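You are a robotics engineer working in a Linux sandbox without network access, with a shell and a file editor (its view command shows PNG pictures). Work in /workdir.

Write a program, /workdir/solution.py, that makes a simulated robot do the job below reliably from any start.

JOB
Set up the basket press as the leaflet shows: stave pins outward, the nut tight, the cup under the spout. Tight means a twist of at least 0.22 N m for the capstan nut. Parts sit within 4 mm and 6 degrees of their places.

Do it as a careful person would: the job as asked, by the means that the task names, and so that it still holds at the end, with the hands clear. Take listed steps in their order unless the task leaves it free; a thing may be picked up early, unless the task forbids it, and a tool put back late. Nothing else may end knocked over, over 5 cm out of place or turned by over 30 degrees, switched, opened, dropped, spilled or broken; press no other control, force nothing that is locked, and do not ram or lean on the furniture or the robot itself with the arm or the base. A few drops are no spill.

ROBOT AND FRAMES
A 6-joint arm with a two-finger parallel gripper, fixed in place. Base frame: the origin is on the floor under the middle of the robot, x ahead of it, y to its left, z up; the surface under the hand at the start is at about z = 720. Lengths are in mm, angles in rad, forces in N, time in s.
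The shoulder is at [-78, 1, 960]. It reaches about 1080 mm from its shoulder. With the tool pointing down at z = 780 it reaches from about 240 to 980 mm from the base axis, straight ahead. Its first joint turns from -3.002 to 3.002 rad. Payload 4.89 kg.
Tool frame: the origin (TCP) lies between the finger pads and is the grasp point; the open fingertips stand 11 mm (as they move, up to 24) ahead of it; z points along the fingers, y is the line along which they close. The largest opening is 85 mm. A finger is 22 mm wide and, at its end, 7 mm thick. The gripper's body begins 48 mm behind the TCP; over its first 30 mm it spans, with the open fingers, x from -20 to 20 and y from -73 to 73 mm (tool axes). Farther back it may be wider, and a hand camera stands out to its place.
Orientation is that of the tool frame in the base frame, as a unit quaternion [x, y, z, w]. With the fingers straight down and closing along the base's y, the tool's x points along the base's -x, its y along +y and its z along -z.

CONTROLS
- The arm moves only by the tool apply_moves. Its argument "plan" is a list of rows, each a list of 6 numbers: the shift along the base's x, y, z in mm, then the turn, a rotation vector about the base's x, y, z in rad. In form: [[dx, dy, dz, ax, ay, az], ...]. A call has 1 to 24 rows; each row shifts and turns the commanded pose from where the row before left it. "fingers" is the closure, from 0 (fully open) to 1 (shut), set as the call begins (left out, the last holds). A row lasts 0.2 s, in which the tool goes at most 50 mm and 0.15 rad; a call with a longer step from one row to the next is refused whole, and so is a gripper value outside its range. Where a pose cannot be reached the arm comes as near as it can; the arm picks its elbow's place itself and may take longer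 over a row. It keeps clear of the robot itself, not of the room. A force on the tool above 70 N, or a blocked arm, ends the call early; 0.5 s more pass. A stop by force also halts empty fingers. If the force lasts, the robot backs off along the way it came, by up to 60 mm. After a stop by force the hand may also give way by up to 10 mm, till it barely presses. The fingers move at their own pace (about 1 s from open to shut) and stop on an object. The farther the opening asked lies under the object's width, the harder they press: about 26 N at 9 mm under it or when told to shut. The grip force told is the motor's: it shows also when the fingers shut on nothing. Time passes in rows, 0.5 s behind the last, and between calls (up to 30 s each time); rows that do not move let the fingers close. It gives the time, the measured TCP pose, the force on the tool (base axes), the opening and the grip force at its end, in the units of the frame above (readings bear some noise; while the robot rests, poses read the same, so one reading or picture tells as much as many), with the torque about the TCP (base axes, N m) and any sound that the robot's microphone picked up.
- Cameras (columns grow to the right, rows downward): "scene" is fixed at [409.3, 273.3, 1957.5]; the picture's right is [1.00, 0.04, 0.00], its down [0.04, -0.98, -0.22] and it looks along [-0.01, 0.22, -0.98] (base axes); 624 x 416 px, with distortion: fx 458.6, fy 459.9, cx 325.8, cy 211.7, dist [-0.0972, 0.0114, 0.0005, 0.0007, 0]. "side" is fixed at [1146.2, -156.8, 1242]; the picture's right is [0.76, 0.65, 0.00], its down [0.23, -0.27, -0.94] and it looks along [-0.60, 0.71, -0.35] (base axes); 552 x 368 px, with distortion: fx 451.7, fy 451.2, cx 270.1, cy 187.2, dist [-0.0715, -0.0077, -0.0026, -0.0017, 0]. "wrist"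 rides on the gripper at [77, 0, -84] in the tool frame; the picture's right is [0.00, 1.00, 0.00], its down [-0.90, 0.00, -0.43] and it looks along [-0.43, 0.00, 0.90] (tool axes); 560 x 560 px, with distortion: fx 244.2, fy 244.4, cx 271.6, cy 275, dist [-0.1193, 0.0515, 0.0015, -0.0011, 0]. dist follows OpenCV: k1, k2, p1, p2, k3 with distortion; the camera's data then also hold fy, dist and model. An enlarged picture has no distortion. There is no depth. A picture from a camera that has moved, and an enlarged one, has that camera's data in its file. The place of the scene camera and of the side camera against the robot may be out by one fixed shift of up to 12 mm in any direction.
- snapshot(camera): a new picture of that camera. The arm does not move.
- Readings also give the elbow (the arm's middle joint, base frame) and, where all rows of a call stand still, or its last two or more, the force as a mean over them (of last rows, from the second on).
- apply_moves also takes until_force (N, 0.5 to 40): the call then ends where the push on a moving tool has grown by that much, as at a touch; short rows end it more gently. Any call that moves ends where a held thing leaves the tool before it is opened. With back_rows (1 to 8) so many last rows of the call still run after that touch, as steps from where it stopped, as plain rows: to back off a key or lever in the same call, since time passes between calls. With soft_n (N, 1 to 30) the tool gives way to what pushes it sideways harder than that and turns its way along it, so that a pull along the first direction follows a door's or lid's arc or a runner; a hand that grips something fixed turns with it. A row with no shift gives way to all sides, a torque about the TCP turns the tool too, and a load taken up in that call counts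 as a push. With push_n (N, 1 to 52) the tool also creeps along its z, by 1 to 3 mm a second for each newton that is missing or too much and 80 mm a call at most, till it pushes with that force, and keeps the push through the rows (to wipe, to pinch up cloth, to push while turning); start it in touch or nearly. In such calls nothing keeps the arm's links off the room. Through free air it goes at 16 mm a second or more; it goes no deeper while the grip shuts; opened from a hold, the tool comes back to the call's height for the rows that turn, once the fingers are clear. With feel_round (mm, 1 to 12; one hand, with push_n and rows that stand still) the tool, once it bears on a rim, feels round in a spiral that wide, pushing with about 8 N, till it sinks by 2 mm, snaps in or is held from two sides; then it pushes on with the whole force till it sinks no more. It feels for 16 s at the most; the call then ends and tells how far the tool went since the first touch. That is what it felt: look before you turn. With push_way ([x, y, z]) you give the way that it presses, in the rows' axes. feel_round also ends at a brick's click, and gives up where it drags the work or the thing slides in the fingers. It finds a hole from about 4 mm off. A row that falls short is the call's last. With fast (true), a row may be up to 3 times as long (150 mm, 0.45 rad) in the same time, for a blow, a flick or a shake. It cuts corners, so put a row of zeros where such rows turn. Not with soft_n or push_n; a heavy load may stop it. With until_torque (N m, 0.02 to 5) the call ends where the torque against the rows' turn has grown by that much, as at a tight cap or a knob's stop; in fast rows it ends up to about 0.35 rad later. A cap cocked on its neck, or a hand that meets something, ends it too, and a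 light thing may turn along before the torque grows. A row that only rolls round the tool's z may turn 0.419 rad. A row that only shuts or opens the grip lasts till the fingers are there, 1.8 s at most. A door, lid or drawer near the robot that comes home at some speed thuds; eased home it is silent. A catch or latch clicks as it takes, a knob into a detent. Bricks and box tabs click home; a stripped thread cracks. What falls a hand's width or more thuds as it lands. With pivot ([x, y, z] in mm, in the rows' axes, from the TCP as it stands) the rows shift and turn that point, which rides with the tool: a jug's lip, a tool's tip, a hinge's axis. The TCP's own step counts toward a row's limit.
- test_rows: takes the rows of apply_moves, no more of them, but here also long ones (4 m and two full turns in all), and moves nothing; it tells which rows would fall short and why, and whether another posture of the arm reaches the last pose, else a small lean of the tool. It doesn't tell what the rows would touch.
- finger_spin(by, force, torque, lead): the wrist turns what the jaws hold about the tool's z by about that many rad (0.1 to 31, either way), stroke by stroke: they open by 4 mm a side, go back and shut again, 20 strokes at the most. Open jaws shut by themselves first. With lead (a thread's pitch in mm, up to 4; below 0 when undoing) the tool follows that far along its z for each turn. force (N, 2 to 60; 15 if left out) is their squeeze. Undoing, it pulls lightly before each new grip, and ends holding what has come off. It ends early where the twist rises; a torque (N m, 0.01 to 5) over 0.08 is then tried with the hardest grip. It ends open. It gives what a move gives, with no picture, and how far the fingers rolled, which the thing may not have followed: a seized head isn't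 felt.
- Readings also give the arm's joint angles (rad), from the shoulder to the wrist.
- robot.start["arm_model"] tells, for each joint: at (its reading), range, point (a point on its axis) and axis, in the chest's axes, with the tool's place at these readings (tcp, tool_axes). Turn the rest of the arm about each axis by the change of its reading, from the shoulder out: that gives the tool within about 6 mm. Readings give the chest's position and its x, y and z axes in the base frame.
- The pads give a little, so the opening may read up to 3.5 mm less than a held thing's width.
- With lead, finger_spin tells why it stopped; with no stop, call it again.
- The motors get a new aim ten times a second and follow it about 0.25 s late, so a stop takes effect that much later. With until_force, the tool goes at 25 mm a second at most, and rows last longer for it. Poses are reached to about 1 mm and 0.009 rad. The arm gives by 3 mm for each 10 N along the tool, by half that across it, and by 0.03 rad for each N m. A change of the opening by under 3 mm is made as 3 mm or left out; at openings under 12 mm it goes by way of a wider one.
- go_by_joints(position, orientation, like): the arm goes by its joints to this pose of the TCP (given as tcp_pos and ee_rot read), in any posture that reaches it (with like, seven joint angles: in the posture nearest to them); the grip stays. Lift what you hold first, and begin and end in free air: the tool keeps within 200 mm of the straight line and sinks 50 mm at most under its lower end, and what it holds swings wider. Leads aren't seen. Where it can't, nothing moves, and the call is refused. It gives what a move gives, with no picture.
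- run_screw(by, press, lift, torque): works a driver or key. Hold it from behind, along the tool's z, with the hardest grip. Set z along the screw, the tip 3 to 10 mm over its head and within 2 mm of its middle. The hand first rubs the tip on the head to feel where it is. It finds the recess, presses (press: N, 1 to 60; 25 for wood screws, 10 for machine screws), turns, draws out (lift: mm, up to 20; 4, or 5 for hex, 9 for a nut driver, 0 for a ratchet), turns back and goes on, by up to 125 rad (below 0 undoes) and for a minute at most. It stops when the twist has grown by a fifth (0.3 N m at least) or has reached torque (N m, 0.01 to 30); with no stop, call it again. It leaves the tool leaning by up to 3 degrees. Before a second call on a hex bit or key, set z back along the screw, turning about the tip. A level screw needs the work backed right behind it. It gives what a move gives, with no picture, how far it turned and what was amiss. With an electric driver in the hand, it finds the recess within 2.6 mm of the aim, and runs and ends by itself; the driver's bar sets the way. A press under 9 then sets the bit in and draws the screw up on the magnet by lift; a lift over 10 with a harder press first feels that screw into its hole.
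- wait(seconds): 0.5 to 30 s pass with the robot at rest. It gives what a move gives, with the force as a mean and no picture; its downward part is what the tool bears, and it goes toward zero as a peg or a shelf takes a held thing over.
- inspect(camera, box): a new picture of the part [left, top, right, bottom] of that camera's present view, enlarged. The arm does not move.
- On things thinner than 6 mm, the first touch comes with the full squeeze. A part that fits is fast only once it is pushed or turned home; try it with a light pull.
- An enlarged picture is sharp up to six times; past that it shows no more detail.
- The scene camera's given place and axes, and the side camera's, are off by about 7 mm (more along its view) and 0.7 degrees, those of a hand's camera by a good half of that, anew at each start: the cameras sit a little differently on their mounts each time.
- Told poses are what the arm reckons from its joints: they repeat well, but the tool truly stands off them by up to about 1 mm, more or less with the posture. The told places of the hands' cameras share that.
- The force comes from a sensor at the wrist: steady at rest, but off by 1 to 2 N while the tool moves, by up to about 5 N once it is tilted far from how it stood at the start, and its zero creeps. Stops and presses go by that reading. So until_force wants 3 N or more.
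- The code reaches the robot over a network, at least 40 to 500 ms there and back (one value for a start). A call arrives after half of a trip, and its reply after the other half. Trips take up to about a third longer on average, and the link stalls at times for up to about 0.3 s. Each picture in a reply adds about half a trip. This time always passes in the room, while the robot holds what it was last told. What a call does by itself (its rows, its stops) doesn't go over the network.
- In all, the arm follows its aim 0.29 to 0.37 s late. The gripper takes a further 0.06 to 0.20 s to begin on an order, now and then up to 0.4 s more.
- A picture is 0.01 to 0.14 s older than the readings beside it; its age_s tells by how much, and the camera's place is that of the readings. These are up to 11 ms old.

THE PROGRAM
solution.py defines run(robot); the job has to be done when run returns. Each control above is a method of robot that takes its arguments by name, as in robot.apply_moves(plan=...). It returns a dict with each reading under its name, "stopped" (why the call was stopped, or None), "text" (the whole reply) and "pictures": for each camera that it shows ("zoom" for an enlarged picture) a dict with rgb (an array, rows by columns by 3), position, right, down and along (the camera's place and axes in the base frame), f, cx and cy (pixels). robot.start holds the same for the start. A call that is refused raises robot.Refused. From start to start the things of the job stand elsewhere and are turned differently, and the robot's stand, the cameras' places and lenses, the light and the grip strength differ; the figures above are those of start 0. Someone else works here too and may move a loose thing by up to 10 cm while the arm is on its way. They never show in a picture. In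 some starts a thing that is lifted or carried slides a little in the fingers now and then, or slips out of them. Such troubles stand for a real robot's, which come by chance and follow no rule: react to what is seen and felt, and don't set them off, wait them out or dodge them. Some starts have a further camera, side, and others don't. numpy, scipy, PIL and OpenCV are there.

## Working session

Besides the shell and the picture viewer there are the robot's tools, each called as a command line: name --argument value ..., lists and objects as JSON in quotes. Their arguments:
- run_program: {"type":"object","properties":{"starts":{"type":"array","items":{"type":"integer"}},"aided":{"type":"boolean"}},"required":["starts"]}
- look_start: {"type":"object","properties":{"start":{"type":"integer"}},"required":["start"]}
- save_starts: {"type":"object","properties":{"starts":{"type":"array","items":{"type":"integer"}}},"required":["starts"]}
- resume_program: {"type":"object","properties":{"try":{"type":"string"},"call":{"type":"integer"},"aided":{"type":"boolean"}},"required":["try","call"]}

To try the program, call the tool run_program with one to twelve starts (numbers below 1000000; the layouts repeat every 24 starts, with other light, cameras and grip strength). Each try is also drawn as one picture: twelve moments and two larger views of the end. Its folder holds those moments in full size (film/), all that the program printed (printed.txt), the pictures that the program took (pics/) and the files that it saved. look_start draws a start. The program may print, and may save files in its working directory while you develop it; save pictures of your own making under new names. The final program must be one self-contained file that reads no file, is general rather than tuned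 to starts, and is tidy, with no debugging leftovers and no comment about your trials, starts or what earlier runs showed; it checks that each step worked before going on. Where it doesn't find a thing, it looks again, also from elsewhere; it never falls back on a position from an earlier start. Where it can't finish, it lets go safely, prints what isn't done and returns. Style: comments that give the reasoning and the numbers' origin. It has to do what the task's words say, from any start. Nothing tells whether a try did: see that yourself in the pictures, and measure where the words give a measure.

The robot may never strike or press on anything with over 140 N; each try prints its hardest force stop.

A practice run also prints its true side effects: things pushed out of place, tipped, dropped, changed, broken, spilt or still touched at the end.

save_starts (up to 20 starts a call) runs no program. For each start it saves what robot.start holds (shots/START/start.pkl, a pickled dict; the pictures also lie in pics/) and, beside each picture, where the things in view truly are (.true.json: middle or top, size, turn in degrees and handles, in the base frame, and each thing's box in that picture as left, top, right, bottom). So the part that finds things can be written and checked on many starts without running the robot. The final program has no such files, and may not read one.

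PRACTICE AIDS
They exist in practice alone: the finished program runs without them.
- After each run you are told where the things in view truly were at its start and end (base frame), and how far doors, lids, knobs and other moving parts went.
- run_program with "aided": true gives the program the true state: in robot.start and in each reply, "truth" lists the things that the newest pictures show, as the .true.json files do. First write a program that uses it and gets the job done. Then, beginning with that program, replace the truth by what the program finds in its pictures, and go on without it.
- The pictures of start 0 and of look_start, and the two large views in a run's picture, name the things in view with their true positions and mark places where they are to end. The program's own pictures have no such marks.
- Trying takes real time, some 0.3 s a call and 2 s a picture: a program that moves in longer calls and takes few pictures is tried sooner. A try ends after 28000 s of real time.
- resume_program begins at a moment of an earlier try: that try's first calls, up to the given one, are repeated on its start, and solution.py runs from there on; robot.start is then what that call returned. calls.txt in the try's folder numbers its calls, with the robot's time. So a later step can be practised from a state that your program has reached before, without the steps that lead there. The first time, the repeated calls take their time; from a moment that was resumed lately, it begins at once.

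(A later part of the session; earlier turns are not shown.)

View /workdir/runs/036_start27/film.png

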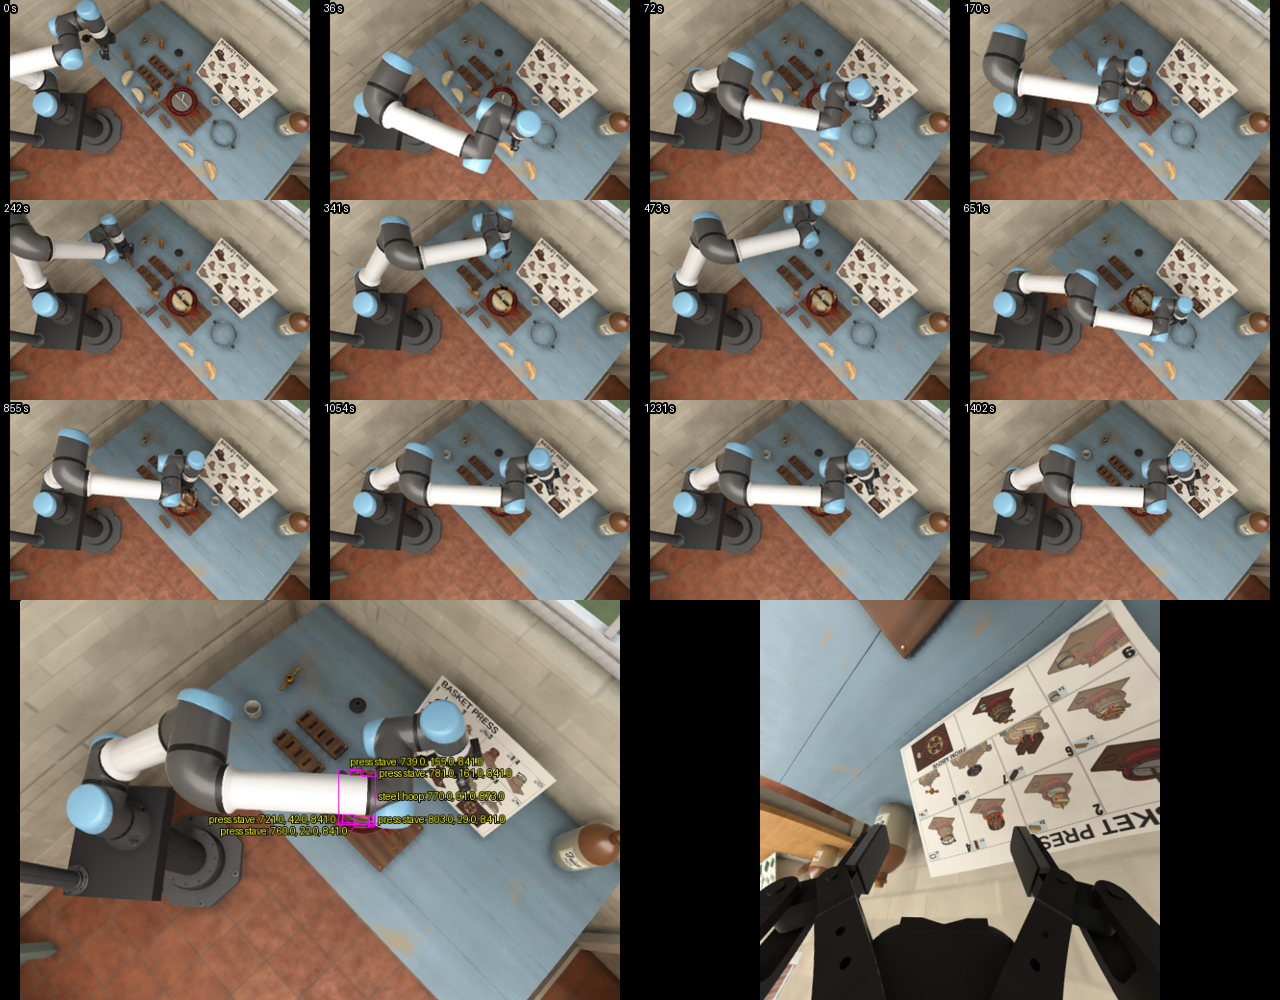

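```bash
cd /workdir; sed -n 1,75p runs/036_start27/log.txt | cut -c1-140 | grep -v stave; sed -n 296,300p runs/036_start27/log.txt | cut -c1-200
```

```text
[   0]   tray (array([771.,  79., 720.]), 0.9570724368095398)
[   3]   tray (array([771.,  91., 720.]), 0.8794397115707397)
[   6]   tray (array([774.,  88., 720.]), 0.9426864385604858)
[   9]   tray (array([771.,  91., 720.]), 0.9712423086166382)
[  12]   tray (array([771.,  91., 720.]), 0.8919215798377991)
[  12]   calib 0.5190559131078754 (np.float64(0.6897961471378099), 3073)
[  12] press [770.47  91.36 720.  ] -0.7850296963178908
[ 106] found {} 23
[ 106] STEP bag call 52 t 74.0 MB 399
[ 120] PICK bag [-375.56 -134.12   23.4 ] tilt 0 lean 15 pad [20.  33.1 32. ] w 47.6 63.6 call 52
[ 135]    fit bag moved [ 0.46 -0.75  0.   -0.    0.   -0.3 ] score 0.72 v001
[ 139]      rows t=114 3 0 {} -> [-382.67 -111.32   43.3 ] F [-0.03  1.51  1.24] T [-0.15, 0.0, 0.01] gap 47.6 
[ 140]    taken sup 0.54
[ 141]   INSERT [ 0.  0. 90.] 0 call 61
[ 153]    load ok [ 0.11  0.63 -0.1   0.18  0.    0.2 ] sup 0.48 v002
[ 159]    load ok [ 0.07  0.49 -0.03  0.04  0.    0.13] sup 0.47 v003
[ 160]    press [0.55 0.15 0.67]
[ 162]    lower 10.5 F [ 1.7 -0.7 -1.8]
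[ 164]      rows t=138 8 None {'until_force': 4} -> [ 24.4   32.63 133.  ] F [ 2.2 -0.5  0. ] T [0.1, 0.26, 0.01] gap 47.6 stopped in row 8:
[ 164]    lower -1.0 F [ 2.2 -0.5  0. ]
[ 167]    fit bag moved [ 2.25 -0.26  0.    0.   -0.    0.39] score 0.74 v004
[ 167] STEP bag call 76 t 143.1 MB 399
[ 169] PICK bag [-230.85 -150.53   23.4 ] tilt 0 lean 15 pad [-20.   33.1  32. ] w 47.6 63.6 call 76
[ 175]    fit bag moved [-0.44 -0.22 -0.   -0.    0.    1.02] score 0.64 v005
[ 179]      rows t=162 3 0 {} -> [-254.55 -147.58   43.6 ] F [-0.67  1.69  3.52] T [-0.15, -0.08, -0.02] gap 47.6 
[ 180]    taken sup 0.51
[ 181]   INSERT [ 0.  0. 90.] 180 call 85
[ 190]    load ok [ 0.55  0.98  0.16 -0.29 -0.    0.98] sup 0.38 v006
[ 197]    load ok [-0.02  0.39 -0.04  0.07 -0.   -0.04] sup 0.45 v007
[ 198]    press [0.34 0.05 0.29]
[ 200]    lower 10.6 F [ 1.4 -0.8 -1.3]
[ 201]      rows t=185 8 None {'until_force': 4} -> [ 23.03 -32.63 133.6 ] F [ 1.3 -0.9  0.6] T [0.07, 0.13, 0.02] gap 47.6 stopped in row 8
[ 201]    lower -0.3 F [ 1.3 -0.9  0.6]
[ 205]    fit bag moved [-0.08  0.72 -0.   -0.    0.   -1.76] score 0.75 v008
[ 217]      rows t=208 3 0 {} -> [-79.01 145.88  98.8 ] F [-1.3   2.26  2.57] T [-0.22, -0.07, -0.09] gap 9.9 
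[ 217]    taken sup 0.73
[ 218]   INSERT [ 63.82 -20.74  72.  ] -108 call 109
[ 224]    load ok [ 0.    0.31 -0.   -0.26 -0.   -0.07] sup 0.72 v010
[ 229]    load ok [-0.    0.25  0.    0.15  0.    0.02] sup 0.69 v011
[ 230]    press [0.22 0.16 0.26]
[ 232]    lower 21.3 F [0.7 1.  0.5]
[ 235]      rows t=226 14 None {'until_force': 4} -> [ 65.53 -15.32 170.7 ] F [0.7 0.9 1. ] T [-0.11, 0.12, 0.03] gap 9.9 stopped in row 14:
[ 235]    lower -0.4 F [0.7 0.9 1. ]
[ 249]      rows t=245 3 0 {} -> [-431.86  -46.54   98.9 ] F [-1.54  2.6   3.  ] T [-0.21, -0.15, -0.01] gap 9.9 
[ 250]    taken sup 0.71
[ 251]   INSERT [-63.82  20.74  72.  ] 72 call 131
[ 256]    load ok [-0.   -0.11 -0.    0.26 -0.   -0.13] sup 0.72 v014
[ 262]    load ok [ 0.   -0.2   0.   -0.1  -0.   -0.07] sup 0.65 v015
[ 263]    press [0.48 0.06 0.11]
[ 264]    lower 21.1 F [-0.9  0.6  1.2]
[ 266]      rows t=261 14 None {'until_force': 4} -> [-65.48  14.92 189.1 ] F [-0.7  0.3  1.8] T [-0.07, -0.03, -0.03] gap 9.9 stopped in ro
[ 266]    lower 18.1 F [-0.7  0.3  1.8]
[ 268]    lower 21.0 F [-0.7  0.3  1.6]
[ 269]      rows t=266 14 None {'until_force': 4} -> [-64.63  17.46 188.9 ] F [-0.5  0.3  2. ] T [-0.06, -0.08, -0.04] gap 9.9 stopped in ro
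[ 269]    lower 17.9 F [-0.5  0.3  2. ]
[ 272]    lower 21.2 F [-0.6  0.4  1.7]
[ 273]      rows t=271 14 None {'until_force': 4} -> [-66.05  14.64 189.  ] F [-0.4  0.5  2. ] T [-0.09, -0.01, -0.03] gap 9.9 stopped in ro
[ 273]    lower 18.0 F [-0.4  0.5  2. ]
[ 276]    lower 20.9 F [-0.8  0.4  1.8]
[ 278]      rows t=276 13 None {'until_force': 4} -> [-66.47  15.91 188.8 ] F [-0.7  0.   2.3] T [-0.03, 0.0, -0.01] gap 9.9 stopped in row 
[ 278]    lower 17.8 F [-0.7  0.   2.3]
[ 280]    lower 21.4 F [-0.2  0.3  1.5]
[ 282]      rows t=280 14 None {'until_force': 4} -> [-64.99  14.85 188.9 ] F [-0.8  0.   1.9] T [-0.04, -0.07, -0.01] gap 9.9 stopped in ro
[ 282]    lower 17.9 F [-0.8  0.   1.9]
[ 284]    lower 20.6 F [-1.2  0.2  1.7]
[ 285]      rows t=285 13 None {'until_force': 4} -> [-64.77  18.31 188.9 ] F [-1.2  0.   2.4] T [-0.06, -0.05, -0.04] gap 9.9 stopped in ro
[ 285]    lower 17.9 F [-1.2  0.   2.4]
[ 288]    lower 20.4 F [-0.9  0.1  1.5]
[ 848] DRAG disc False
[ 848] PRINT Trying again: no way is found to take the disc.
[ 848] REVIEW [192.36 251.56  10.  ] call 541
[ 861] STEP disc call 555 t 969.6 MB 399
[ 866] DRAG disc False
```

```bash
cd /workdir/dev/src; cat 45_find.py
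```

```text
class TopView:
    """Several views laid on one level grid. Only at its true height does an edge fall on the same
    cells in all of them, so a shape is sought by its upper edges, each in the slice of its height."""

    STEP = 2.0

    def __init__(self, views, frame, bounds):
        self.views, self.frame = views, frame
        xs, ys = np.arange(*bounds[:2], self.STEP), np.arange(*bounds[2:], self.STEP)
        self.grid = np.stack(np.meshgrid(xs, ys, [0.0]), -1)[:, :, 0]
        self.weights = [self._weight(view) for view in views]
        self.slices = {}

    @staticmethod
    def _weight(view):
        """Steep rays count most, as they pass the fewest other things; the hand's pixels count nothing."""
        pixels = np.stack(np.meshgrid(*map(np.arange, view.size)), -1)
        rays = np.dstack([(pixels - view.centre) / view.focal, np.ones(pixels.shape[:2])]) @ view.camera[:3, :3].T
        slant = length(rays[..., :2]) / np.maximum(-rays[..., 2], 1e-3)
        weight = np.float32(np.exp(-(slant / 0.8) ** 2) * view.inside(pixels, 4))
        for triangle in view.hand_triangles[((view.hand_triangles - view.eye) @ view.camera[:3, 2] > 10).all(1)]:
            cv2.fillConvexPoly(weight, np.int32(view.project(triangle)), 0)
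        return weight

    def _warp(self, view, image, z):
        """An image of a view (enlarged, so without distortion) as it falls on the grid at a height."""
        cells = inverse(view.camera) @ self.frame @ pose(self.grid[0, 0] + UP * z, np.eye(3) * self.STEP)
        lens = np.array([[view.focal[0], 0, view.centre[0]], [0, view.focal[1], view.centre[1]], [0, 0, 1]])
        return cv2.warpPerspective(image, lens @ cells[:3, [0, 1, 3]], self.grid.shape[1::-1],
                                   flags=cv2.INTER_LINEAR | cv2.WARP_INVERSE_MAP)

    def edges(self, z):
        if z not in self.slices:
            total, shares = np.zeros((2,) + self.grid.shape[:2], np.float32), 0.1
            for view, weight in zip(self.views, self.weights):
                share = self._warp(view, weight, z)
                if share.any():
                    x, y, w, h = cv2.boundingRect(np.uint8(share > 0))
                    part = np.s_[y:y + h, x:x + w]
                    field = edge_field(self._warp(view, view.rgb, z)[part], 40.0)
                    total[:, part[0], part[1]] += field.transpose(2, 0, 1) * share[part]
                    shares = shares + share
            self.slices[z] = [cv2.GaussianBlur(half / shares, (0, 0), 0.7) for half in total]
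        return self.slices[z]

    def tints(self, kind, heights):
        """For each height, how well the views agree on the kind's colour in each cell."""
        sums = np.zeros((len(heights),) + self.grid.shape[:2] + (2,), np.float32)
        for view, weight in zip(self.views, self.weights):
            image = np.dstack([weight * tint_match(view.hue, kind), weight])
            sums += [self._warp(view, image, z) for z in heights]
        return {z: [total[..., 0] / (total[..., 1] + 0.1)] for z, total in zip(heights, sums)}

    def _gather(self, images, points, factors):
        """Sum over the points of images[height], shifted by each point's place and weighted."""
        total = np.zeros(self.grid.shape[:2], np.float32)
        rows, columns = total.shape
        for (x, y, z), factor in zip(points, np.float32(factors)):
            i, j = round(y / self.STEP), round(x / self.STEP)
            if abs(i) < rows and abs(j) < columns:
                for image, weight in zip(images[round(z)], factor):
                    total[max(0, -i):rows - max(0, i), max(0, -j):columns - max(0, j)] += (
                        weight * image[max(0, i):rows + min(0, i), max(0, j):columns + min(0, j)])
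        return total / len(points)

    def candidates(self, kind, rest, yaws, count):
        """The likeliest poses of a kind that lies in a resting pose, best first."""
        shape, up = SHAPES[kind], rest[2, :3]
        facing = shape.beside @ up > 0.05
        keep = ((facing[:, 0] != facing[:, 1]) | (facing.all(1) & shape.crease)) & (np.abs(shape.tangent @ up) < 0.7)
        keep &= carry(rest, shape.edge)[:, 2] < 110  # higher edges leave the pictures
        keep[keep] = ~hidden(shape.edge[keep] + 0.15 * shape.beside[keep].sum(1), 3000 * up + 1, shape.triangles)
        keep = np.flatnonzero(keep)[::keep.sum() // 90 + 1]
        edges, tangents = carry(rest, shape.edge[keep]), shape.tangent[keep] @ rest[:3, :3].T
        across = np.arctan2(tangents[:, 0], -tangents[:, 1])
        # Whatever lies on the surface, or within it, shows the kind's colour from all sides.
        inner = carry(rest, shape.face - 1.0 * shape.normal)
        inner = inner[inner[:, 2] < 110]
        inner = inner[np.argsort(-inner[:, 2])[:max(30, len(inner) // 3)]]
        inner = inner[::len(inner) // 30 + 1]
        for points in (edges, inner):
            points[:, 2] = 6 * np.round(points[:, 2] / 6)  # a slice for each 6 mm of height
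        fields = {z: self.edges(z) for z in set(edges[:, 2])}
        tints = self.tints(kind, list(set(inner[:, 2])))
        best, best_yaw = np.zeros((2,) + self.grid.shape[:2], np.float32)
        for yaw in yaws:
            doubled = np.c_[np.cos(2 * (across + yaw)), np.sin(2 * (across + yaw))]
            score = self._gather(fields, carry(level(yaw=yaw), edges), doubled)
            score *= self._gather(tints, carry(level(yaw=yaw), inner), np.ones((len(inner), 1))) + 0.1
            best_yaw[score > best] = yaw
            best = np.maximum(best, score)
        found = []
        for _ in range(count):
            cell = np.unravel_index(best.argmax(), best.shape)
            found.append((float(best[cell]), self.frame @ level(*self.grid[cell], best_yaw[cell]) @ rest))
            best[length(self.grid - self.grid[cell]) < 22] = 0
        return found


def likeness(kind, frame, views, others=()):
    """From 0 to 1: a thing truly there scores 0.5 or more, by its edges and its colour."""
    edges, count = edge_support(SHAPES[kind], frame, views, others)
    if count < 12:
        return 0.0
    return edges * min(1.0, 0.3 + tint_support(kind, SHAPES[kind], frame, views, others))


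def pin_evidence(frame, views, others):
    """Above 0 where a stave's pin shows, below 0 where it should and doesn't, 0 where it is hidden."""
    screen = [*others, (STAVE_BODY, frame)]
    edges, count = edge_support(PIN, frame, views, screen)
    score = edges + tint_support("pin", PIN, frame, views, screen)
    return (score - 0.25) * count / (count + 30)  # bare wood scores under 0.25


def on_lugs(frame, views, others, span):
    """A hoop's pose, turned by what its lugs alone tell; the ring's many edges say nothing of that."""
    return sweep(LUGS, frame, views, 0, 1.5, np.arange(-span, span + 1, 1.0) * DEG, others, frame)


def fit(kind, frame, views, others=(), span=4.0, turns=(0.0,)):
    """A resting thing's pose near a guess, and how like the thing the pictures are there."""
    shape = SHAPES[kind]
    middle = carry(frame, shape.middle)
    views = sorted((v for v in views if v.inside(v.project(middle), 10)), key=lambda v: length(v.eye - middle))[:5]
    frame = refine(shape, sweep(shape, frame, views, span, 1.0 if span < 9 else 2.0, turns, others), views, others)
    if kind == "stave" and tilt_of(frame) < 5 * DEG:
        frame = max((frame, frame @ level(yaw=np.pi)), key=lambda f: pin_evidence(f, views, others))
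    if kind == "hoop" and tilt_of(frame) < 5 * DEG:
        frame = on_lugs(frame, views, others, 15 if len(views) == 1 else 90)
    frame = refine(shape, frame, views, others, reach=1.5)
    return frame, likeness(kind, frame, views, others)


# How far a part is likely to be off in the pads' frame, whose z is the closing line:
SIDEWAYS = (1e-4, 1e-4, 0.7, 0.004, 0.004, 1e-6)  # with the play of the fingers
TAKEN = (0.7, 0.7, 0.3, 0.004, 0.004, 1e-6)  # as they close on it
SLID = (1.0, 1.0, 0.3, 0.004, 0.004, 0.015)  # from where a slide was found to end


def hanging(pads):
    """The pads' frame, turned about the closing line till its x points down."""
    return pads @ level(yaw=np.arctan2(-pads[2, 1], -pads[2, 0]))


def swung(shape, frame, view, pads, others):
    """A held part's likeliest pose after a swing of any size, up to where its weight hangs under the pads."""
    basis = hanging(pads)
    down, aside, _ = carry(inverse(basis) @ frame, shape.face.mean(0))
    most = -np.arctan2(aside, down)
    turns = np.linspace(0, most, 2 + int(abs(most) * shape.radius / 2))
    frame = sweep(shape, shifted(frame, 4 * basis[:3, 0]), [view], 6, 1.5, turns, others, basis)
    return refine(shape, frame, [view], others, SLID, 2.0, basis)


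def slid(shape, frame, view, pads, others):
    """A held part's pose after a slide along the pads, or None if the picture shows no slide."""
    basis, outline = hanging(pads), Outline(view, shape, frame, others)
    if len(outline.points) < 30:
        return None
    # The camera lies in the plane of the pads, so only the edges across that plane tell a slide.
    points, (pixels, normals) = carry(frame, outline.points), outline.pixels(frame)
    telling = np.hypot(*(((view.project(points + way) - pixels) * normals).sum(1) for way in basis[:3, :2].T))
    keep = np.flatnonzero(telling > 0.25 * telling.max())
    keep = keep[::len(keep) // 150 + 1]
    points, doubled = points[keep], doubled_angle(normals[keep])
    field = cv2.GaussianBlur(view.grain, (0, 0), 0.8)
    shifts = np.array([(x, y, 0) for x in np.arange(-4, 16, 0.5) for y in np.arange(-3, 3.1, 0.5)])
    # A part sinks, and swings as far as its weight hangs to one side; anything else needs more proof.
    lever = abs(carry(inverse(basis) @ frame, shape.middle)[1])
    swing = np.clip(4 + lever / 2, 4, 40) * DEG
    doubt = 0.04 * np.abs(shifts[:, 1]) + 0.002 * shifts[:, 0] + 0.04 * np.maximum(0, -shifts[:, 0])
    step = 0.7 / length(points - basis[:3, 3]).max()
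    angles = step * np.arange(-round(swing / step), round(swing / step) + 1)
    scores = np.array([(View.read(field, view.project(
        carry(nudged(np.eye(4), (0, 0, 0, 0, 0, angle), basis), points) + (shifts @ basis[:3, :3].T)[:, None]))
        * doubled).sum(2).mean(1) - doubt - 0.15 * abs(angle) / swing for angle in angles])
    angle, shift = np.unravel_index(scores.argmax(), scores.shape)
    unmoved = scores[np.abs(angles) < 1.5 * step][:, length(shifts) < 0.8].max()
    if scores.max() < unmoved + 0.08:
        return None
    return refine(shape, nudged(frame, (*shifts[shift], 0, 0, angles[angle]), basis), [view], others, SLID, 0.8, basis)


class Eyes:
    """The wrist camera."""

    def __init__(self, arm):
        self.arm = arm
        self.lens = arm.robot.start["pictures"]["wrist"]
        self.mount, self.blue = np.eye(4), (0, 0)

    def look(self, points, margin=10.0):
        """An enlarged picture that holds the points, with a margin (mm) round them."""
        camera = self.arm.tcp @ CAMERA
        right, down, along, position = camera[:3].T
        whole = View(dict(self.lens, position=position, right=right, down=down, along=along), self.mount)
        points = np.atleast_2d(points)
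        pixels = np.clip(whole.project(points), 0, whole.size)
        low, high = pixels.min(0), pixels.max(0)
        # Six times is the greatest enlargement that adds detail.
        half = (high - low).max() / 2 + margin * whole.scale(points.mean(0))
        half = np.clip(half, whole.size.min() / 12, whole.size.min() / 2 - 1)
        middle = np.clip((low + high) / 2, half, whole.size - 1 - half)
        corners = [int(v) for v in (*(middle - half), *(middle + half))]
        picture = self.arm.robot.inspect(camera="wrist", box=corners)["pictures"]["zoom"]
        return View(picture, self.mount, self.arm.tcp, self.arm.gap, self.blue)

    def look_at(self, shape, frame, margin=10.0):
        return self.look(carry(frame, shape.hull), margin)
```

```bash
cd /workdir/dev/src; cat 47_hunt.py; cat ../hooks.py ../e6.py
```

```text
class Hunt:
    """Seeks a part that may lie anyhow. Many poses are drawn where the pictures show its colour
    and nothing known accounts for it; each then climbs towards a better fit, and the best stay."""

    SHRINK = 2  # the pictures are read at half their size, about 1.2 mm a pixel
    # From coarse to fine: poses kept, their stride (mm), the pictures' blur (pixels), points that judge a pose.
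    ROUNDS = ((1500, 9, 4, 24), (500, 6, 3, 32), (200, 4, 2.2, 40), (80, 2.5, 1.5, 60), (30, 1.5, 1, 90))

    def __init__(self, kind, views, solids, seed=0):
        self.kind, self.shape, self.views = kind, SHAPES[kind], views
        self.chance = np.random.default_rng(seed)
        self.depths, self.colours = zip(*(self._evidence(view, solids) for view in views))
        self.grains = [self._strange_edges(view, solids, depth) for view, depth in zip(views, self.depths)]

    def _evidence(self, view, solids):
        """How far each pixel sees before it meets something known, and what it says for the kind:
        from -1 for another colour to 1 for its own colour where that is not to be expected."""
        size = view.size // self.SHRINK
        match = cv2.resize(tint_match(view.hue, self.kind), size, interpolation=cv2.INTER_AREA)
        expected = cv2.resize(tint_match(view.hue, "table"), size, interpolation=cv2.INTER_AREA)
        depth = np.full_like(match, 1e4)
        clouds = [carry(frame, shape.cloud) for shape, frame in solids]
        for points in [*clouds, carry(view.tcp, hand_at(round(view.gap)).skin)]:
            ranges = carry(inverse(view.camera), points)[:, 2]
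            pixels = np.int32(view.project(points) / self.SHRINK)
            keep = (ranges > 20) & ((pixels >= 0) & (pixels < size)).all(1)
            if keep.any():
                own = np.full_like(depth, 1e4)
                np.minimum.at(own, (pixels[keep, 1], pixels[keep, 0]), ranges[keep])
                spot = np.ones((2 * int(view.focal[0] / self.SHRINK * 3 / np.median(ranges[keep]) + 0.5) + 1,) * 2)
                own = cv2.erode(own, spot)
                # A known thing's colour is judged from its pixels some way round.
                shown = np.float32(own < depth)
                usual = cv2.blur(match * shown, (75, 75)) / (cv2.blur(shown, (75, 75)) + 1e-6)
                expected, depth = np.where(shown > 0, np.minimum(1, 1.5 * usual), expected), np.minimum(depth, own)
        return depth, (match * (2 - expected) - 1) * (self.kind in TINTS)

    def _strange_edges(self, view, solids, depth):
        """A view's edges, less those of the known things."""
        strange = np.ones(view.grain.shape[:2], np.float32)
        for shape, frame in solids:
            outline = Outline(view, shape, frame)
            if len(outline.points):
                seen = carry(inverse(view.camera) @ frame, outline.points)
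                shown = seen[:, 2] < View.read(depth, view.project(carry(frame, outline.points)) / self.SHRINK) + 15
                ends = outline.points[shown, None] + outline.tangents[shown, None] * [[-2.5], [2.5]]
                cv2.polylines(strange, list(np.int32(view.project(carry(frame, ends)).round())), False, 0, 3)
        return cv2.resize(view.grain * strange[..., None], depth.shape[::-1], interpolation=cv2.INTER_AREA)

    def _maps(self, blur):
        return [np.dstack([depth, cv2.GaussianBlur(colour, (0, 0), blur / 2),
                           blur ** 0.7 * cv2.GaussianBlur(grain, (0, 0), blur)])
                for depth, colour, grain in zip(self.depths, self.colours, self.grains)]

    def _read(self, view, image, seen):
        """An image's values at points in the camera's frame; 0 where something known hides them."""
        flat = seen[..., :2] / np.maximum(seen[..., 2:], 1)
        values = View.read(image, (flat * np.float32(view.focal) + np.float32(view.centre - 0.5)) / self.SHRINK)
        return values[..., 1:] * (seen[..., 2:] < values[..., :1] - 1)

    def score(self, frames, maps, count):
        """How well each pose fits, judged by a count of the points on its faces and edges."""
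        if len(frames) > 30000:
            return np.concatenate([self.score(half, maps, count) for half in np.array_split(frames, 2)])
        shape = self.shape
        faces = self.chance.permutation(len(shape.face))[:count]
        edges = self.chance.permutation(np.flatnonzero(shape.crease))[:count]
        face, normal, edge, tangent, beside = (np.float32(v) for v in (
            shape.face[faces], shape.normal[faces], shape.edge[edges], shape.tangent[edges], shape.beside[edges]))
        area, lines = np.zeros((2, len(frames)))
        for view, image in zip(self.views, maps):
            to_camera = np.float32(inverse(view.camera) @ frames)
            axes, place = to_camera[:, :3, :3].swapaxes(1, 2), to_camera[:, None, :3, 3]
            sight = -unit(np.float32(shape.middle) + (axes * place).sum(2))  # towards the camera, in the part's frame
            area += (self._read(view, image, face @ axes + place)[..., 0] * np.maximum(0, sight @ normal.T)).mean(1)
            seen, along = edge @ axes + place, tangent @ axes
            x, y = (along[..., k] - seen[..., k] / np.maximum(seen[..., 2], 1) * along[..., 2] for k in (0, 1))
            values = self._read(view, image, seen)
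            support = (values[..., 1] * (y * y - x * x) - values[..., 2] * 2 * x * y) / (np.hypot(x, y) + 0.05)
            lines += (support * (np.maximum(sight @ beside[:, 0].T, sight @ beside[:, 1].T) > 0)).mean(1)
        return (2 * area + lines) / len(maps)

    def _on_table(self, frames):
        lowest = (frames[:, 2, :3] @ self.shape.hull.T).min(1) + frames[:, 2, 3]
        return shifted(frames, np.outer(np.maximum(0, TABLE - lowest), UP))

    def draw(self, point, reach, count):
        """Poses that have a point of an edge where the views agree on an edge and on the colour."""
        steps = np.arange(-reach, reach, 3.0)
        cells = np.stack(np.meshgrid(point[0] + steps, point[1] + steps, TABLE + np.arange(6, SPINDLE_TOP, 4.0)), -1)
        cells, votes = cells.reshape(len(steps), -1, 3), 0
        for view, image in zip(self.views, self._maps(1.0)):
            values = self._read(view, image, np.float32(carry(inverse(view.camera), cells)))
            votes += np.minimum(values[..., 0] + 0.6, 1) * np.minimum(length(values[..., 1:]) + 0.1, 0.6)
        odds = np.float64(np.maximum(votes.ravel(), 0)) ** 5 + 1e-9
        cells = cells.reshape(-1, 3)[self.chance.choice(len(odds), count, p=odds / odds.sum())]
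        # A third are turned anyhow, a third as they would rest on the table, a third stand nearly upright.
        axes = Rotation.random(count, self.chance).as_matrix()
        spins = turn(np.outer(self.chance.uniform(0, 2 * np.pi, count // 3), UP))
        axes[1::3] = spins @ self.chance.choice([facing_down(way) for way in [-Z, *RESTS[self.kind]]], count // 3)
        axes[2::3] = spins @ turn(self.chance.normal(0, 0.2, (count // 3, 3)))
        edges = self.chance.choice(self.shape.edge[self.shape.crease], count)
        return self._on_table(pose(cells - (axes @ edges[..., None])[..., 0], axes))

    def best(self, point, reach):
        """The few poses that fit best within a reach of a point."""
        frames, middle = self.draw(point, reach, 30000 * round(1 + (self.shape.radius / 60) ** 3)), self.shape.middle
        for keep, stride, blur, count in self.ROUNDS:
            maps = self._maps(blur)
            frames = frames[np.argsort(-self.score(frames, maps, count))]
            frames = self.distinct(frames, stride)[:keep]
            for _ in range(3):
                tries = 6 + 600 // keep
                jumps = self.chance.normal(0, stride / 2, (2, tries, len(frames), 3))
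                jumps[:, 0] = 0  # the first try is the pose as it is
                axes = frames[:, :3, :3] @ turn((jumps[0] / self.shape.arms).reshape(-1, 3)).reshape(tries, -1, 3, 3)
                places = carry(frames, [middle])[:, 0] + jumps[1] - axes @ middle
                tried = self._on_table(pose(places, axes).reshape(-1, 4, 4))
                scores = self.score(tried, maps, count).reshape(tries, -1)
                frames = tried.reshape(tries, -1, 4, 4)[scores.argmax(0), np.arange(len(frames))]
        return self.distinct(frames[np.argsort(-scores.max(0))], 8.0)[:3]

    def distinct(self, frames, apart):
        """Of poses that fill much the same space, the first."""
        spread = frames[:, :3, :3] @ np.diag(self.shape.face.std(0)) @ frames[:, :3, :3].swapaxes(1, 2)
        marks = np.c_[carry(frames, [self.shape.middle])[:, 0], spread[:, [0, 1, 2, 0, 0, 1], [0, 1, 2, 1, 2, 2]]]
        return frames[np.sort(np.unique(np.round(marks / apart), axis=0, return_index=True)[1])]


def flip(axis, height, angle=np.pi):
    return level(z=height) @ pose(axes=turn(axis * angle)) @ level(z=-height)


# Turns that leave a part's bulk much where it was; only its small features tell them apart.
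FLIPS = {"stave": [flip(X, 49), flip(Y, 49), flip(Z, 49)], "plate": [flip(Y, 6)], "block": [flip(X, 15.1, np.pi / 2)],
         "disc": [flip(X, 3.5)], "nut": [flip(X, 17), flip(X, 13.5), flip(X, 17, np.pi / 2), flip(X, 17, -np.pi / 2)],
         "cup": [flip(X, 21)]}


def sunk(shape, frame, solids):
    """How deep a shape lies in the table or in other solids."""
    points = carry(frame, shape.edge)
    depth = TABLE - points[:, 2].min()
    for other, place in solids:
        if length(carry(place, other.middle) - carry(frame, shape.middle)) < other.radius + shape.radius:
            local = carry(inverse(place), points)
            apart, nearest = KDTree(other.face).query(local, 3)
            under = ((other.face[nearest] - local[:, None]) * other.normal[nearest]).sum(2).min(1)
            depth = max(depth, np.sort(np.where(under > apart[:, 0] - 2.5, under, 0))[-3])
    return depth


def unlikely(kind, frame, solids):
    """What speaks against a pose, on the scale of a likeness: that a known thing of the kind is there
    already, that it lies in something solid, or that it rests on nothing."""
    shape, points = SHAPES[kind], carry(frame, SHAPES[kind].edge)
    middle = carry(frame, shape.middle)
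    if any(other is shape and length(carry(place, shape.middle) - middle) < 8 for other, place in solids):
        return 1.0
    afloat = points[:, 2].min() - TABLE
    for other, place in solids:
        near = length(carry(place, other.middle) - middle) < other.radius + shape.radius
        if near and other is not SHAPES["leaflet"]:  # which is too steep to lie on
            afloat = min(afloat, KDTree(carry(place, other.cloud)).query(points)[0].min())
    if kind == "stave":  # the racks have slots for it, which their shape leaves out
        solids = [solid for solid in solids if solid[0] is not SHAPES["rack"]]
    return 0.06 * max(0, sunk(shape, frame, solids) - 1) + np.clip(0.02 * (afloat - 5), 0, 0.5)


def seek(kind, views, solids, point, reach, seed, guesses=()):
    """The likeliest pose of a part that may lie anyhow, or near one of the guesses, and its likeness."""
    shape, found = SHAPES[kind], []
    hunted = Hunt(kind, views, solids, seed).best(point, reach)
    for frame in [*guesses, *(guess @ change for guess in hunted for change in [np.eye(4), *FLIPS.get(kind, [])])]:
        frame = refine(shape, frame, views, solids, FREE, 3.5)
        if kind == "hoop":
            frame = on_lugs(frame, views, solids, 90)
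        frame = refine(shape, frame, views, solids, FREE, 2.0)
        score = likeness(kind, frame, views, solids) - unlikely(kind, frame, solids)
        found.append((score + (0.5 * pin_evidence(frame, views, solids) if kind == "stave" else 0), score, frame))
    _, score, frame = max(found, key=lambda entry: entry[0])
    if kind in ("bag", "hoop", "block") and tilt_of(frame) > np.pi / 2:  # these are the same either way up
        frame = frame @ flip(Y, shape.middle[2])
    askew = max(tilt_of(frame) / DEG, abs(frame[2, 3] - TABLE))
    if askew < 7:  # it may well stand flat on the table
        flat = refine(shape, level(*frame[:2, 3], TABLE, yaw_of(frame)), views, solids)
        if askew < 3 or likeness(kind, flat, views, solids) > score - 0.05:
            frame = flat
    return frame, score


import pickle as _pk, time as _time, builtins as _bi, traceback as _tb
np.set_printoptions(suppress=True,precision=2,linewidth=220)
_LOG=open('log.txt','a');_T0=_time.time();_JOB=[None];_N=[0]
def log(*a): _bi.print('[%4d]'%(_time.time()-_T0),*a,file=_LOG,flush=True)
def _wrap(owner,name,after=None,before=None):
    f=getattr(owner,name) if owner else globals()[name]
    def g(*a,**k):
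        s=before(*a,**k) if before else None
        r=f(*a,**k)
        if after: after(r,s,*a,**k)
        return r
    setattr(owner,name,g) if owner else globals().__setitem__(name,g)
def _d(A,B): return np.r_[(inverse(A)@B)[:3,3],Rotation.from_matrix((inverse(A)@B)[:3,:3]).as_rotvec()/DEG]
def _draw(view,items,tag):
    im=view.raw.copy()
    for shape,frame,col in items:
        o=Outline(view,shape,frame)
        for q in view.project(carry(frame,o.points)): cv2.circle(im,tuple(np.int32(q*16).tolist()),12,col,-1,cv2.LINE_AA,4)
    _N[0]+=1;cv2.imwrite('v%03d_%s.jpg'%(_N[0],tag),im[...,::-1]);return 'v%03d'%_N[0]
_wrap(None,'swung',lambda r,s,shape,frame,view,pads,others:log('   SWUNG?',_d(frame,r),'%.2f %.2f'%(edge_support(shape,frame,[view],others)[0],edge_support(shape,r,[view],others)[0]),_draw(view,[(shape,r,(0,255,0))],'swung')))
_oi=OutOfReach.__init__
def _oi2(s,*a): _oi(s,*a);log('   SHORT at',_JOB[0].arm.tcp[:3,3],_JOB[0].arm.reply['text'][-200:].replace('\n',' | '))
OutOfReach.__init__=_oi2
def _gr(r,s,shape,frame,views,others=(),spread=None,*a):
    if spread is TAKEN: log('   taken sup %.2f'%edge_support(shape,r,views,others)[0])
_wrap(None,'refine',lambda r,s,*a,**k:_gr(r,s,*a))
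_wrap(Job,'hook',lambda r,s,j,g:log('   hooked',_P(j.arm.tcp[:3,3]),j.arm.force),lambda j,g:log('   HOOK sag %.0f'%(j.sag()/DEG),_P(j.arm.tcp[:3,3])))
_wrap(Job,'__init__',lambda r,s,j,*a:_JOB.__setitem__(0,j))
def _rows(r,s,arm,plan,gap=None,**k):
    r=arm.reply
    extra=[l for l in r['text'].split('\n') if l.split(':')[0] not in('t','tcp_pos','ee_rot','force','mean force','torque','finger_gap','grip_force','joint angles','elbow','chest position','chest axes') and not l.startswith('joints allow') and l.strip()]
    if r['stopped'] or k.get('push_n') or k.get('until_torque') or gap==0 or 'sound' in r['text'] or 'leant' in r['text']:
        log('     rows t=%.0f'%r['t'],len(plan),gap,k,'->',carry(inverse(_JOB[0].bench.press),arm.tcp[:3,3]) if _JOB[0].bench else arm.tcp[:3,3],'F',arm.force,'T',np.round(arm.torque,3).tolist(),'gap',arm.gap,' | '.join(extra).replace('the force on the tool changed by as much as was asked; the commanded pose now lies on the row\'s line, as far along as the tool got','touch')[:260])
_wrap(Arm,'rows',_rows)
def _P(p): return carry(inverse(_JOB[0].bench.press),p)
def _fit(r,s,kind,frame,views,*a,**k):
    if len(views)==1: log('   fit',kind,'moved',_d(frame,r[0]),'score %.2f'%r[1],_draw(views[0],[(SHAPES[kind],r[0],(0,255,0))],kind))
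    elif _DET[0]>1: log('   cand',kind,_P(carry(r[0],SHAPES[kind].middle)),'score %.2f'%r[1])
_wrap(None,'fit',_fit)
_DET=[0];_LAST=[None]
_wrap(Eyes,'look',lambda r,s,*a,**k:_LAST.__setitem__(0,r))
def _cl(r,s,j):
    d=_d(s,j.held);t=j.arm.tcp
    log('   load','SLID' if length(d[:3])>1.2 else 'ok',d,'sup %.2f'%edge_support(j.load.shape.fine,t@j.seen,[_LAST[0]],j.bench.solids(j.load))[0],_draw(_LAST[0],[(j.load.shape,t@j.seen,(0,255,0))],'held'))
_wrap(Job,'check_load',_cl,lambda j:j.held)
_wrap(Job,'local_press',lambda r,s,j:log('   press',_d(j.bench.press,r)[:3]))
_wrap(Job,'lower',lambda r,s,j,*a:log('   lower %.1f'%r,'F',j.arm.force))
_wrap(Job,'find_press',lambda r,s,j:log('press',j.bench.press[:3,3],yaw_of(j.bench.press)))
_wrap(None,'spot_tray',lambda r,s,*a:log('  tray',r))
_wrap(None,'calibrate',lambda r,s,v,f:log('  calib',r[2],edge_support(PRESS,r[0],v)))
def _fp(r,s,j):
    _DET[0]=2;log('found',{k:sum(t.kind==k for t in j.bench.things) for k in COUNTS if j.bench.missing(k)},len(j.bench.things))
_wrap(Job,'survey_bench',_fp)
_wrap(Job,'pick',None,lambda j,t,g:log('PICK',t.kind,_P(t.middle),'tilt %.0f lean %.0f'%(tilt_of(t.frame)/DEG,lean_of(t.frame@g.local)/DEG),'pad',carry(g.local,[0,0,tip_reach(g.width)-10]),'w',g.width,g.wide,'call',_CALLS[0]))
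_wrap(Job,'insert',None,lambda j,s:log('  INSERT',s[:3,3],round(yaw_of(s)/DEG),'call',_CALLS[0]))
_wrap(Job,'set_down',None,lambda j,g:log('  SETDOWN',(inverse(j.bench.press)@g)[:3,3],'tilt %.0f'%(tilt_of(g)/DEG),'call',_CALLS[0]))
_wrap(Job,'stroke',lambda r,s,j,nut,pace:log('   stroke',r,_d(j.bench.press,nut.frame)))
_wrap(Job,'twist',lambda r,s,j:log('   twist %.3f'%r,'gap',j.arm.gap))
_wrap(Terrain,'route',lambda r,s,*a:r is None and log('   NOROUTE'))
def _save(j,name):
    _pk.dump(dict(call=_CALLS[0],press=j.bench.press,mount=j.eyes.mount,blue=j.eyes.blue,doubts=j.doubts,tight=j.tight,things=[(t.kind,t.frame,t.slot) for t in j.bench.things]),open('state_%s.pkl'%name,'wb'))
def _state(j,kind):
    log('STEP',kind,'call',_CALLS[0],'t',j.arm.reply['t'],'MB',__import__('resource').getrusage(0).ru_maxrss>>10);_save(j,'%04d_%s'%(_CALLS[0],kind))
_wrap(Job,'advance',None,_state)
_wrap(Job,'screw',None,lambda j:_state(j,'screw'))
_wrap(Job,'finished',lambda r,s,j:log('FINAL',r,[(t.kind,np.round(_d(j.bench.press@t.slot,t.frame),1).tolist()) for t in j.bench.things if t.slot is not None and t.kind in('block','hoop','cup')]),lambda j:_state(j,'final'))
_wrap(Job,'drag',lambda r,s,j,t:log('DRAG',t.kind,r))
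_wrap(None,'seek',lambda r,s,kind,views,*a:log('   seek',kind,_P(carry(r[0],SHAPES[kind].middle)),'tilt %.0f score %.2f'%(tilt_of(r[0])/DEG,r[1]),_draw(views[-1],[(SHAPES[kind],r[0],(0,255,0))],'seek')))
_wrap(Job,'take_stock',lambda r,s,*a:r and log('   doubted',[(t.kind,_P(t.middle).round().tolist(),round(sc,2)) for sc,t in r]))
def _review(j,point):
    log('REVIEW',_P(point),'call',_CALLS[0]);d=j.doubts;j.doubts=d+[point];_save(j,'%04d_review'%_CALLS[0]);j.doubts=d
_wrap(Job,'review',None,_review)
_wrap(Job,'search',None,lambda j,*a:(log('SEARCH','call',_CALLS[0]),_save(j,'%04d_search'%_CALLS[0])))
def _dump(j,views,name,**more):
    _pk.dump(dict(more,truth=list(_TRUTH),press=j.bench.press,things=[(t.kind,t.frame,t.slot) for t in j.bench.things],views=[{k:x for k,x in v.__dict__.items() if k not in('rgb','hue','grain','hand_triangles')} for v in views]),open(name,'wb'))
def print(*a): log('PRINT',*a)
_CALLS=[0];_TRUTH=[];_LIMIT=[5400]
class _Count:
    def __init__(s,r):
        s.r=r;s.start=r.start;s.Refused=r.Refused;s.extra=0
        if 'wrist' not in (r.start.get('pictures') or {}): s.start=dict(r.start,pictures=r.snapshot(camera='wrist')['pictures']);_CALLS[0]+=1
    def __getattr__(s,n):
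        f=getattr(s.r,n)
        def g(**k):
            if _time.time()-_T0>_LIMIT[0]: raise RuntimeError('dev time guard')
            _CALLS[0]+=1;r=f(**k)
            for t in r.get('truth') or []: _TRUTH.append(t)
            return r
        return g
def _restore(j,st):
    j.bench=Bench(np.array(st['press']));j.eyes.mount=np.array(st['mount']);j.eyes.blue=np.array(st['blue']);_CALLS[0]+=st['call'];_DET[0]=2
    j.tight=st.get('tight',False);j.doubts=[np.array(p) for p in st.get('doubts',[])]
    for k,f,sl in st['things']:
        t=Thing(k,np.array(f));t.slot=None if sl is None else np.array(sl);j.bench.things.append(t)
def run(robot):
    global _T0;_T0=_time.time()
    j=Job(_Count(robot))
    try:
        if '_STATE' in globals(): _restore(j,_STATE);j.carry_on()
        else: j.work()
        log('DONE')
    except GiveUp as e: log('GAVE UP',e)
    except Exception: log(_tb.format_exc()[-900:])
```

```bash
cd /workdir; grep -n "def edge_support" -A42 dev/src/40_vision.py; grep -n "STEP screw" runs/036_start37/log.txt; awk '/STEP screw/{f=1} f' runs/036_start37/log.txt | grep -v "rows t\|twist\|cand" | cut -c1-170 | head -90
```

```text
217:def edge_support(shape, frame, views, others=()):
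218-    """Mean support of a shape's contour in the views, and the number of points it rests on."""
219-    values = [np.zeros(0)]
220-    for view in views:
221-        outline = Outline(view, shape, frame, others)
222-        if len(outline.points):
223-            values.append(outline.support(frame)[outline.contour])
224-    values = np.concatenate(values)
225-    return (values.mean() if len(values) else 0.0), len(values)
226-
227-
228-def tint_match(hue, kind):
229-    """Near 1 for colours within a kind's range, near 0 well outside it."""
230-    first, second, first_width, second_width = TINTS.get(kind, (0, 0, np.inf, np.inf))
231-    off = ((hue[..., 0] - first) / first_width) ** 2 + ((hue[..., 1] - second) / second_width) ** 2
232-    return 1 / (1 + off * off * off)
233-
234-
235-def tint_support(kind, shape, frame, views, others=()):
236-    """How much of a shape's visible surface has the colour of that kind."""
237-    values = [np.zeros(1)]
238-    thin = slice(None, None, len(shape.face) // 300 + 1)
239-    for view in views:
240-        eye = carry(inverse(frame), view.eye)
241-        points = (shape.face + 0.2 * shape.normal)[thin][(unit(eye - shape.face) * shape.normal).sum(1)[thin] > 0.2]
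242-        points = carry(frame, points[~hidden(points, eye, shape.triangles)])
243-        points = points[view.inside(view.project(points))]
244-        points = points[~hidden(points, view.eye, occluders(view, carry(frame, shape.middle), shape.radius, others))]
245-        if len(points):
246-            values.append(tint_match(View.read(view.hue, view.project(points)), kind))
247-    return np.concatenate(values).mean()
248-
249-
250-def spot_tray(view):
251-    """The red tray round its grey floor: returns the middle and how red the ring is."""
252-    logs = np.log(view.rgb + 3)
253-    # This measure ignores a warm or cool light. The tray has 0.4 to 0.8; tiles and woods have under 0.2.
254-    red = np.clip((logs @ (1, -2, 1) - 0.2) / 0.2, 0, 1).astype(np.float32)
255-    step = 3.0
256-    grid = np.stack(np.meshgrid(np.arange(-600, 1200, step), np.arange(-1100, 1100, step), [TABLE + 85.0]), -1)[:, :, 0]
257-    flat = View.read(red, view.project(grid))
258-    radius = step * length(np.stack(np.meshgrid(np.arange(-42, 43), np.arange(-42, 43)), -1))
259-    ring, rest = (radius > 64) & (radius < 95), (radius < 58) | ((radius > 105) & (radius < 125))
301:[1028] STEP screw call 572 t 1146.2 MB 411
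[1028] STEP screw call 572 t 1146.2 MB 411
[1048]    stroke False [   0.46    0.08  226.29    0.     -0.   -165.13]
[1069]    stroke False [  0.75   0.13 225.29   0.    -0.   -95.22]
[1089]    stroke False [  0.84   0.21 224.42   0.    -0.   -95.04]
[1109]    stroke False [  0.76   0.19 223.45   0.    -0.   -95.12]
[1129]    stroke False [  0.69   0.18 222.84   0.    -0.   -94.68]
[1151]    stroke False [  0.53   0.27 221.81   0.    -0.   -95.24]
[1172]    stroke False [  0.59   0.18 221.01   0.    -0.   -94.98]
[1194]    stroke False [  0.68   0.31 220.44   0.    -0.   -94.48]
[1216]    stroke False [  0.81   0.25 219.52   0.    -0.   -95.24]
[1246]    stroke False [  0.51   0.36 218.49   0.    -0.   -95.1 ]
[1274]    stroke False [  0.74   0.13 217.77   0.    -0.   -94.77]
[1553]    stroke True [  0.41   0.1  217.1    0.    -0.   -95.02]
[1556] STEP cup call 820 t 1615.7 MB 411
[1559] PICK cup [258.28  34.27  21.1 ] tilt 0 lean 22 pad [ 0.  0. 30.] w 54.5 70.5 call 820
[1564]    fit cup moved [ 0.08  0.72 -0.    0.   -0.    2.78] score 0.81 v087
[1572] PRINT Trying again: the cup isn't between the fingers as planned.
[1572] REVIEW [258.3   34.99  21.1 ] call 829
[1599]    seek cup [274.95 120.92  27.89] tilt 167 score 0.53 v088
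[1599] STEP cup call 844 t 1670.4 MB 411
[1600] PICK cup [274.95 120.92  27.89] tilt 167 lean 13 pad [ 0.  0. 30.] w 54.5 70.5 call 844
[1611]    taken sup 0.39
[1612]   SETDOWN [287.15 -97.03  45.25] tilt 120 call 851
[1623]    SWUNG? [-0.1   1.11  0.15 -0.13 -0.03 -0.  ] 0.23 0.32 v089
[1623]    load ok [-0.29  0.   -0.   -0.   -0.19 -0.01] sup 0.26 v090
[1624]    lower 17.4 F [-0.3  2.7  2.1]
[1627]    lower -0.2 F [-0.6  2.9  3.9]
[1630] REVIEW [ 290.   -115.     34.57] call 860
[1652]    seek cup [ 351.98 -198.26   26.72] tilt 78 score 0.06 v091
[1652] SEARCH call 874
[1704] found {'cup': 0} 22
[1705]    seek cup [-709.4   -82.74   43.99] tilt 112 score 0.28 v092
[1706]    seek cup [-387.36 -285.85  129.95] tilt 85 score -0.12 v093
[1708]    seek cup [-230.15 -277.89  246.99] tilt 117 score 0.03 v094
[1710]    seek cup [  7.67 -59.99  72.9 ] tilt 34 score -0.43 v095
[1712]    seek cup [ 335.88 -210.98   21.66] tilt 82 score 0.21 v096
[1714]    seek cup [ 341.46 -210.42   26.43] tilt 82 score 0.35 v097
[1716]    seek cup [ 355.96 -201.92   33.8 ] tilt 98 score 0.12 v098
[1718]    seek cup [639.51 218.62 138.41] tilt 90 score -0.24 v099
[1720]    seek cup [279.4  -94.8   25.56] tilt 171 score 0.26 v100
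[1722]    seek cup [279.98 -96.52  25.  ] tilt 86 score 0.52 v101
[1724]    seek cup [ -2.1  -53.52  73.3 ] tilt 25 score -0.72 v102
[1726]    seek cup [-168.58  -65.71   24.29] tilt 79 score 0.04 v103
[1728]    seek cup [-467.05  187.77   23.68] tilt 92 score -0.16 v104
[1730]    seek cup [-712.15  -94.31   37.66] tilt 68 score 0.32 v105
[1731]    seek cup [-512.76  214.89   28.25] tilt 94 score 0.26 v106
[1733]    seek cup [-511.87  214.89   28.22] tilt 94 score 0.25 v107
[1735]    seek cup [-310.8   342.17  242.34] tilt 126 score 0.15 v108
[1737]    seek cup [108.38 263.61  29.81] tilt 57 score -0.03 v109
[1739]    seek cup [257.3  369.1  171.54] tilt 131 score -0.18 v110
[1741]    seek cup [402.49 359.3  156.55] tilt 38 score -0.36 v111
[1742]    seek cup [548.12 323.04  83.27] tilt 49 score -0.05 v112
[1742] REVIEW [279.98 -96.52  25.  ] call 917
[1782]    seek cup [132.4    0.01  31.  ] tilt 8 score -0.16 v113
[1782] REVIEW [ 341.46 -210.42   26.43] call 932
[1809]    seek cup [ 350.6  -213.22   23.97] tilt 89 score 0.01 v114
[1809] REVIEW [-712.15  -94.31   37.66] call 947
[1832]    seek cup [-823.69  -82.01   82.36] tilt 66 score -0.20 v115
[1832] REVIEW [0. 0. 0.] call 962
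[1857]    doubted [('nut', [0.0, 0.0, 231.0], np.float64(0.11))]
[1867]    seek nut [  0.37   0.14 232.9 ] tilt 3 score 0.29 v116
[1870]    seek cup [-216.56 -140.61  129.38] tilt 130 score 0.39 v117
[1870] SEARCH call 977
[1932] found {'cup': 0, 'nut': 0} 21
[1934]    seek nut [-621.55 -305.41  181.52] tilt 72 score -0.31 v118
[1935]    seek nut [-293.63 -276.6   243.61] tilt 120 score -0.49 v119
[1938]    seek nut [ -70.67 -255.92  283.97] tilt 73 score -0.42 v120
[1942]    seek nut [ -7.9  -27.72 144.43] tilt 150 score -0.36 v121
[1945]    seek nut [ 34.47 -32.   140.86] tilt 44 score -0.64 v122
[1947]    seek nut [ 213.73 -280.77  248.21] tilt 121 score -0.46 v123
[1949]    seek nut [699.54  21.76 187.59] tilt 34 score -0.10 v124
[1952]    seek nut [566.64 151.24 236.12] tilt 26 score -0.12 v125
[1955]    seek nut [ 165.39 -119.73  250.71] tilt 117 score -0.24 v126
[1958]    seek nut [61.35 26.35 47.18] tilt 156 score 0.05 v127
[1963]    seek nut [-47.78  33.57 126.16] tilt 111 score -0.53 v128
[1968]    seek nut [-47.95  -4.01  57.79] tilt 91 score -0.05 v129
[1971]    seek nut [-224.96 -120.65  248.16] tilt 47 score -0.41 v130
[1973]    seek nut [-654.08  133.44  271.98] tilt 144 score -0.45 v131
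[1974]    seek nut [-615.28  355.41  217.09] tilt 48 score -0.29 v132
[1977]    seek nut [-379.33  386.34  230.47] tilt 82 score -0.50 v133
[1979]    seek nut [-169.23  349.01  104.73] tilt 77 score -0.23 v134
[1983]    seek nut [ 10.76 274.74  20.96] tilt 27 score -0.03 v135
[1986]    seek nut [133.18 288.76  20.89] tilt 125 score -0.15 v136
[1988]    seek nut [475.76 325.9  254.12] tilt 54 score -0.20 v137
[1990]    seek nut [583.11 152.12 236.57] tilt 155 score -0.15 v138
[1990] REVIEW [61.35 26.35 47.18] call 1019
[2028]    doubted [('disc', [0.0, 1.0, 208.0], np.float64(0.23))]
[2031]    seek disc [ -0.75   0.47 208.38] tilt 2 score 0.25 v139
[2036]    seek nut [  0.01   0.26 229.99] tilt 0 score 0.31 v140
[2040]    seek cup [280.68 -96.53  24.3 ] tilt 87 score 0.58 v141
```

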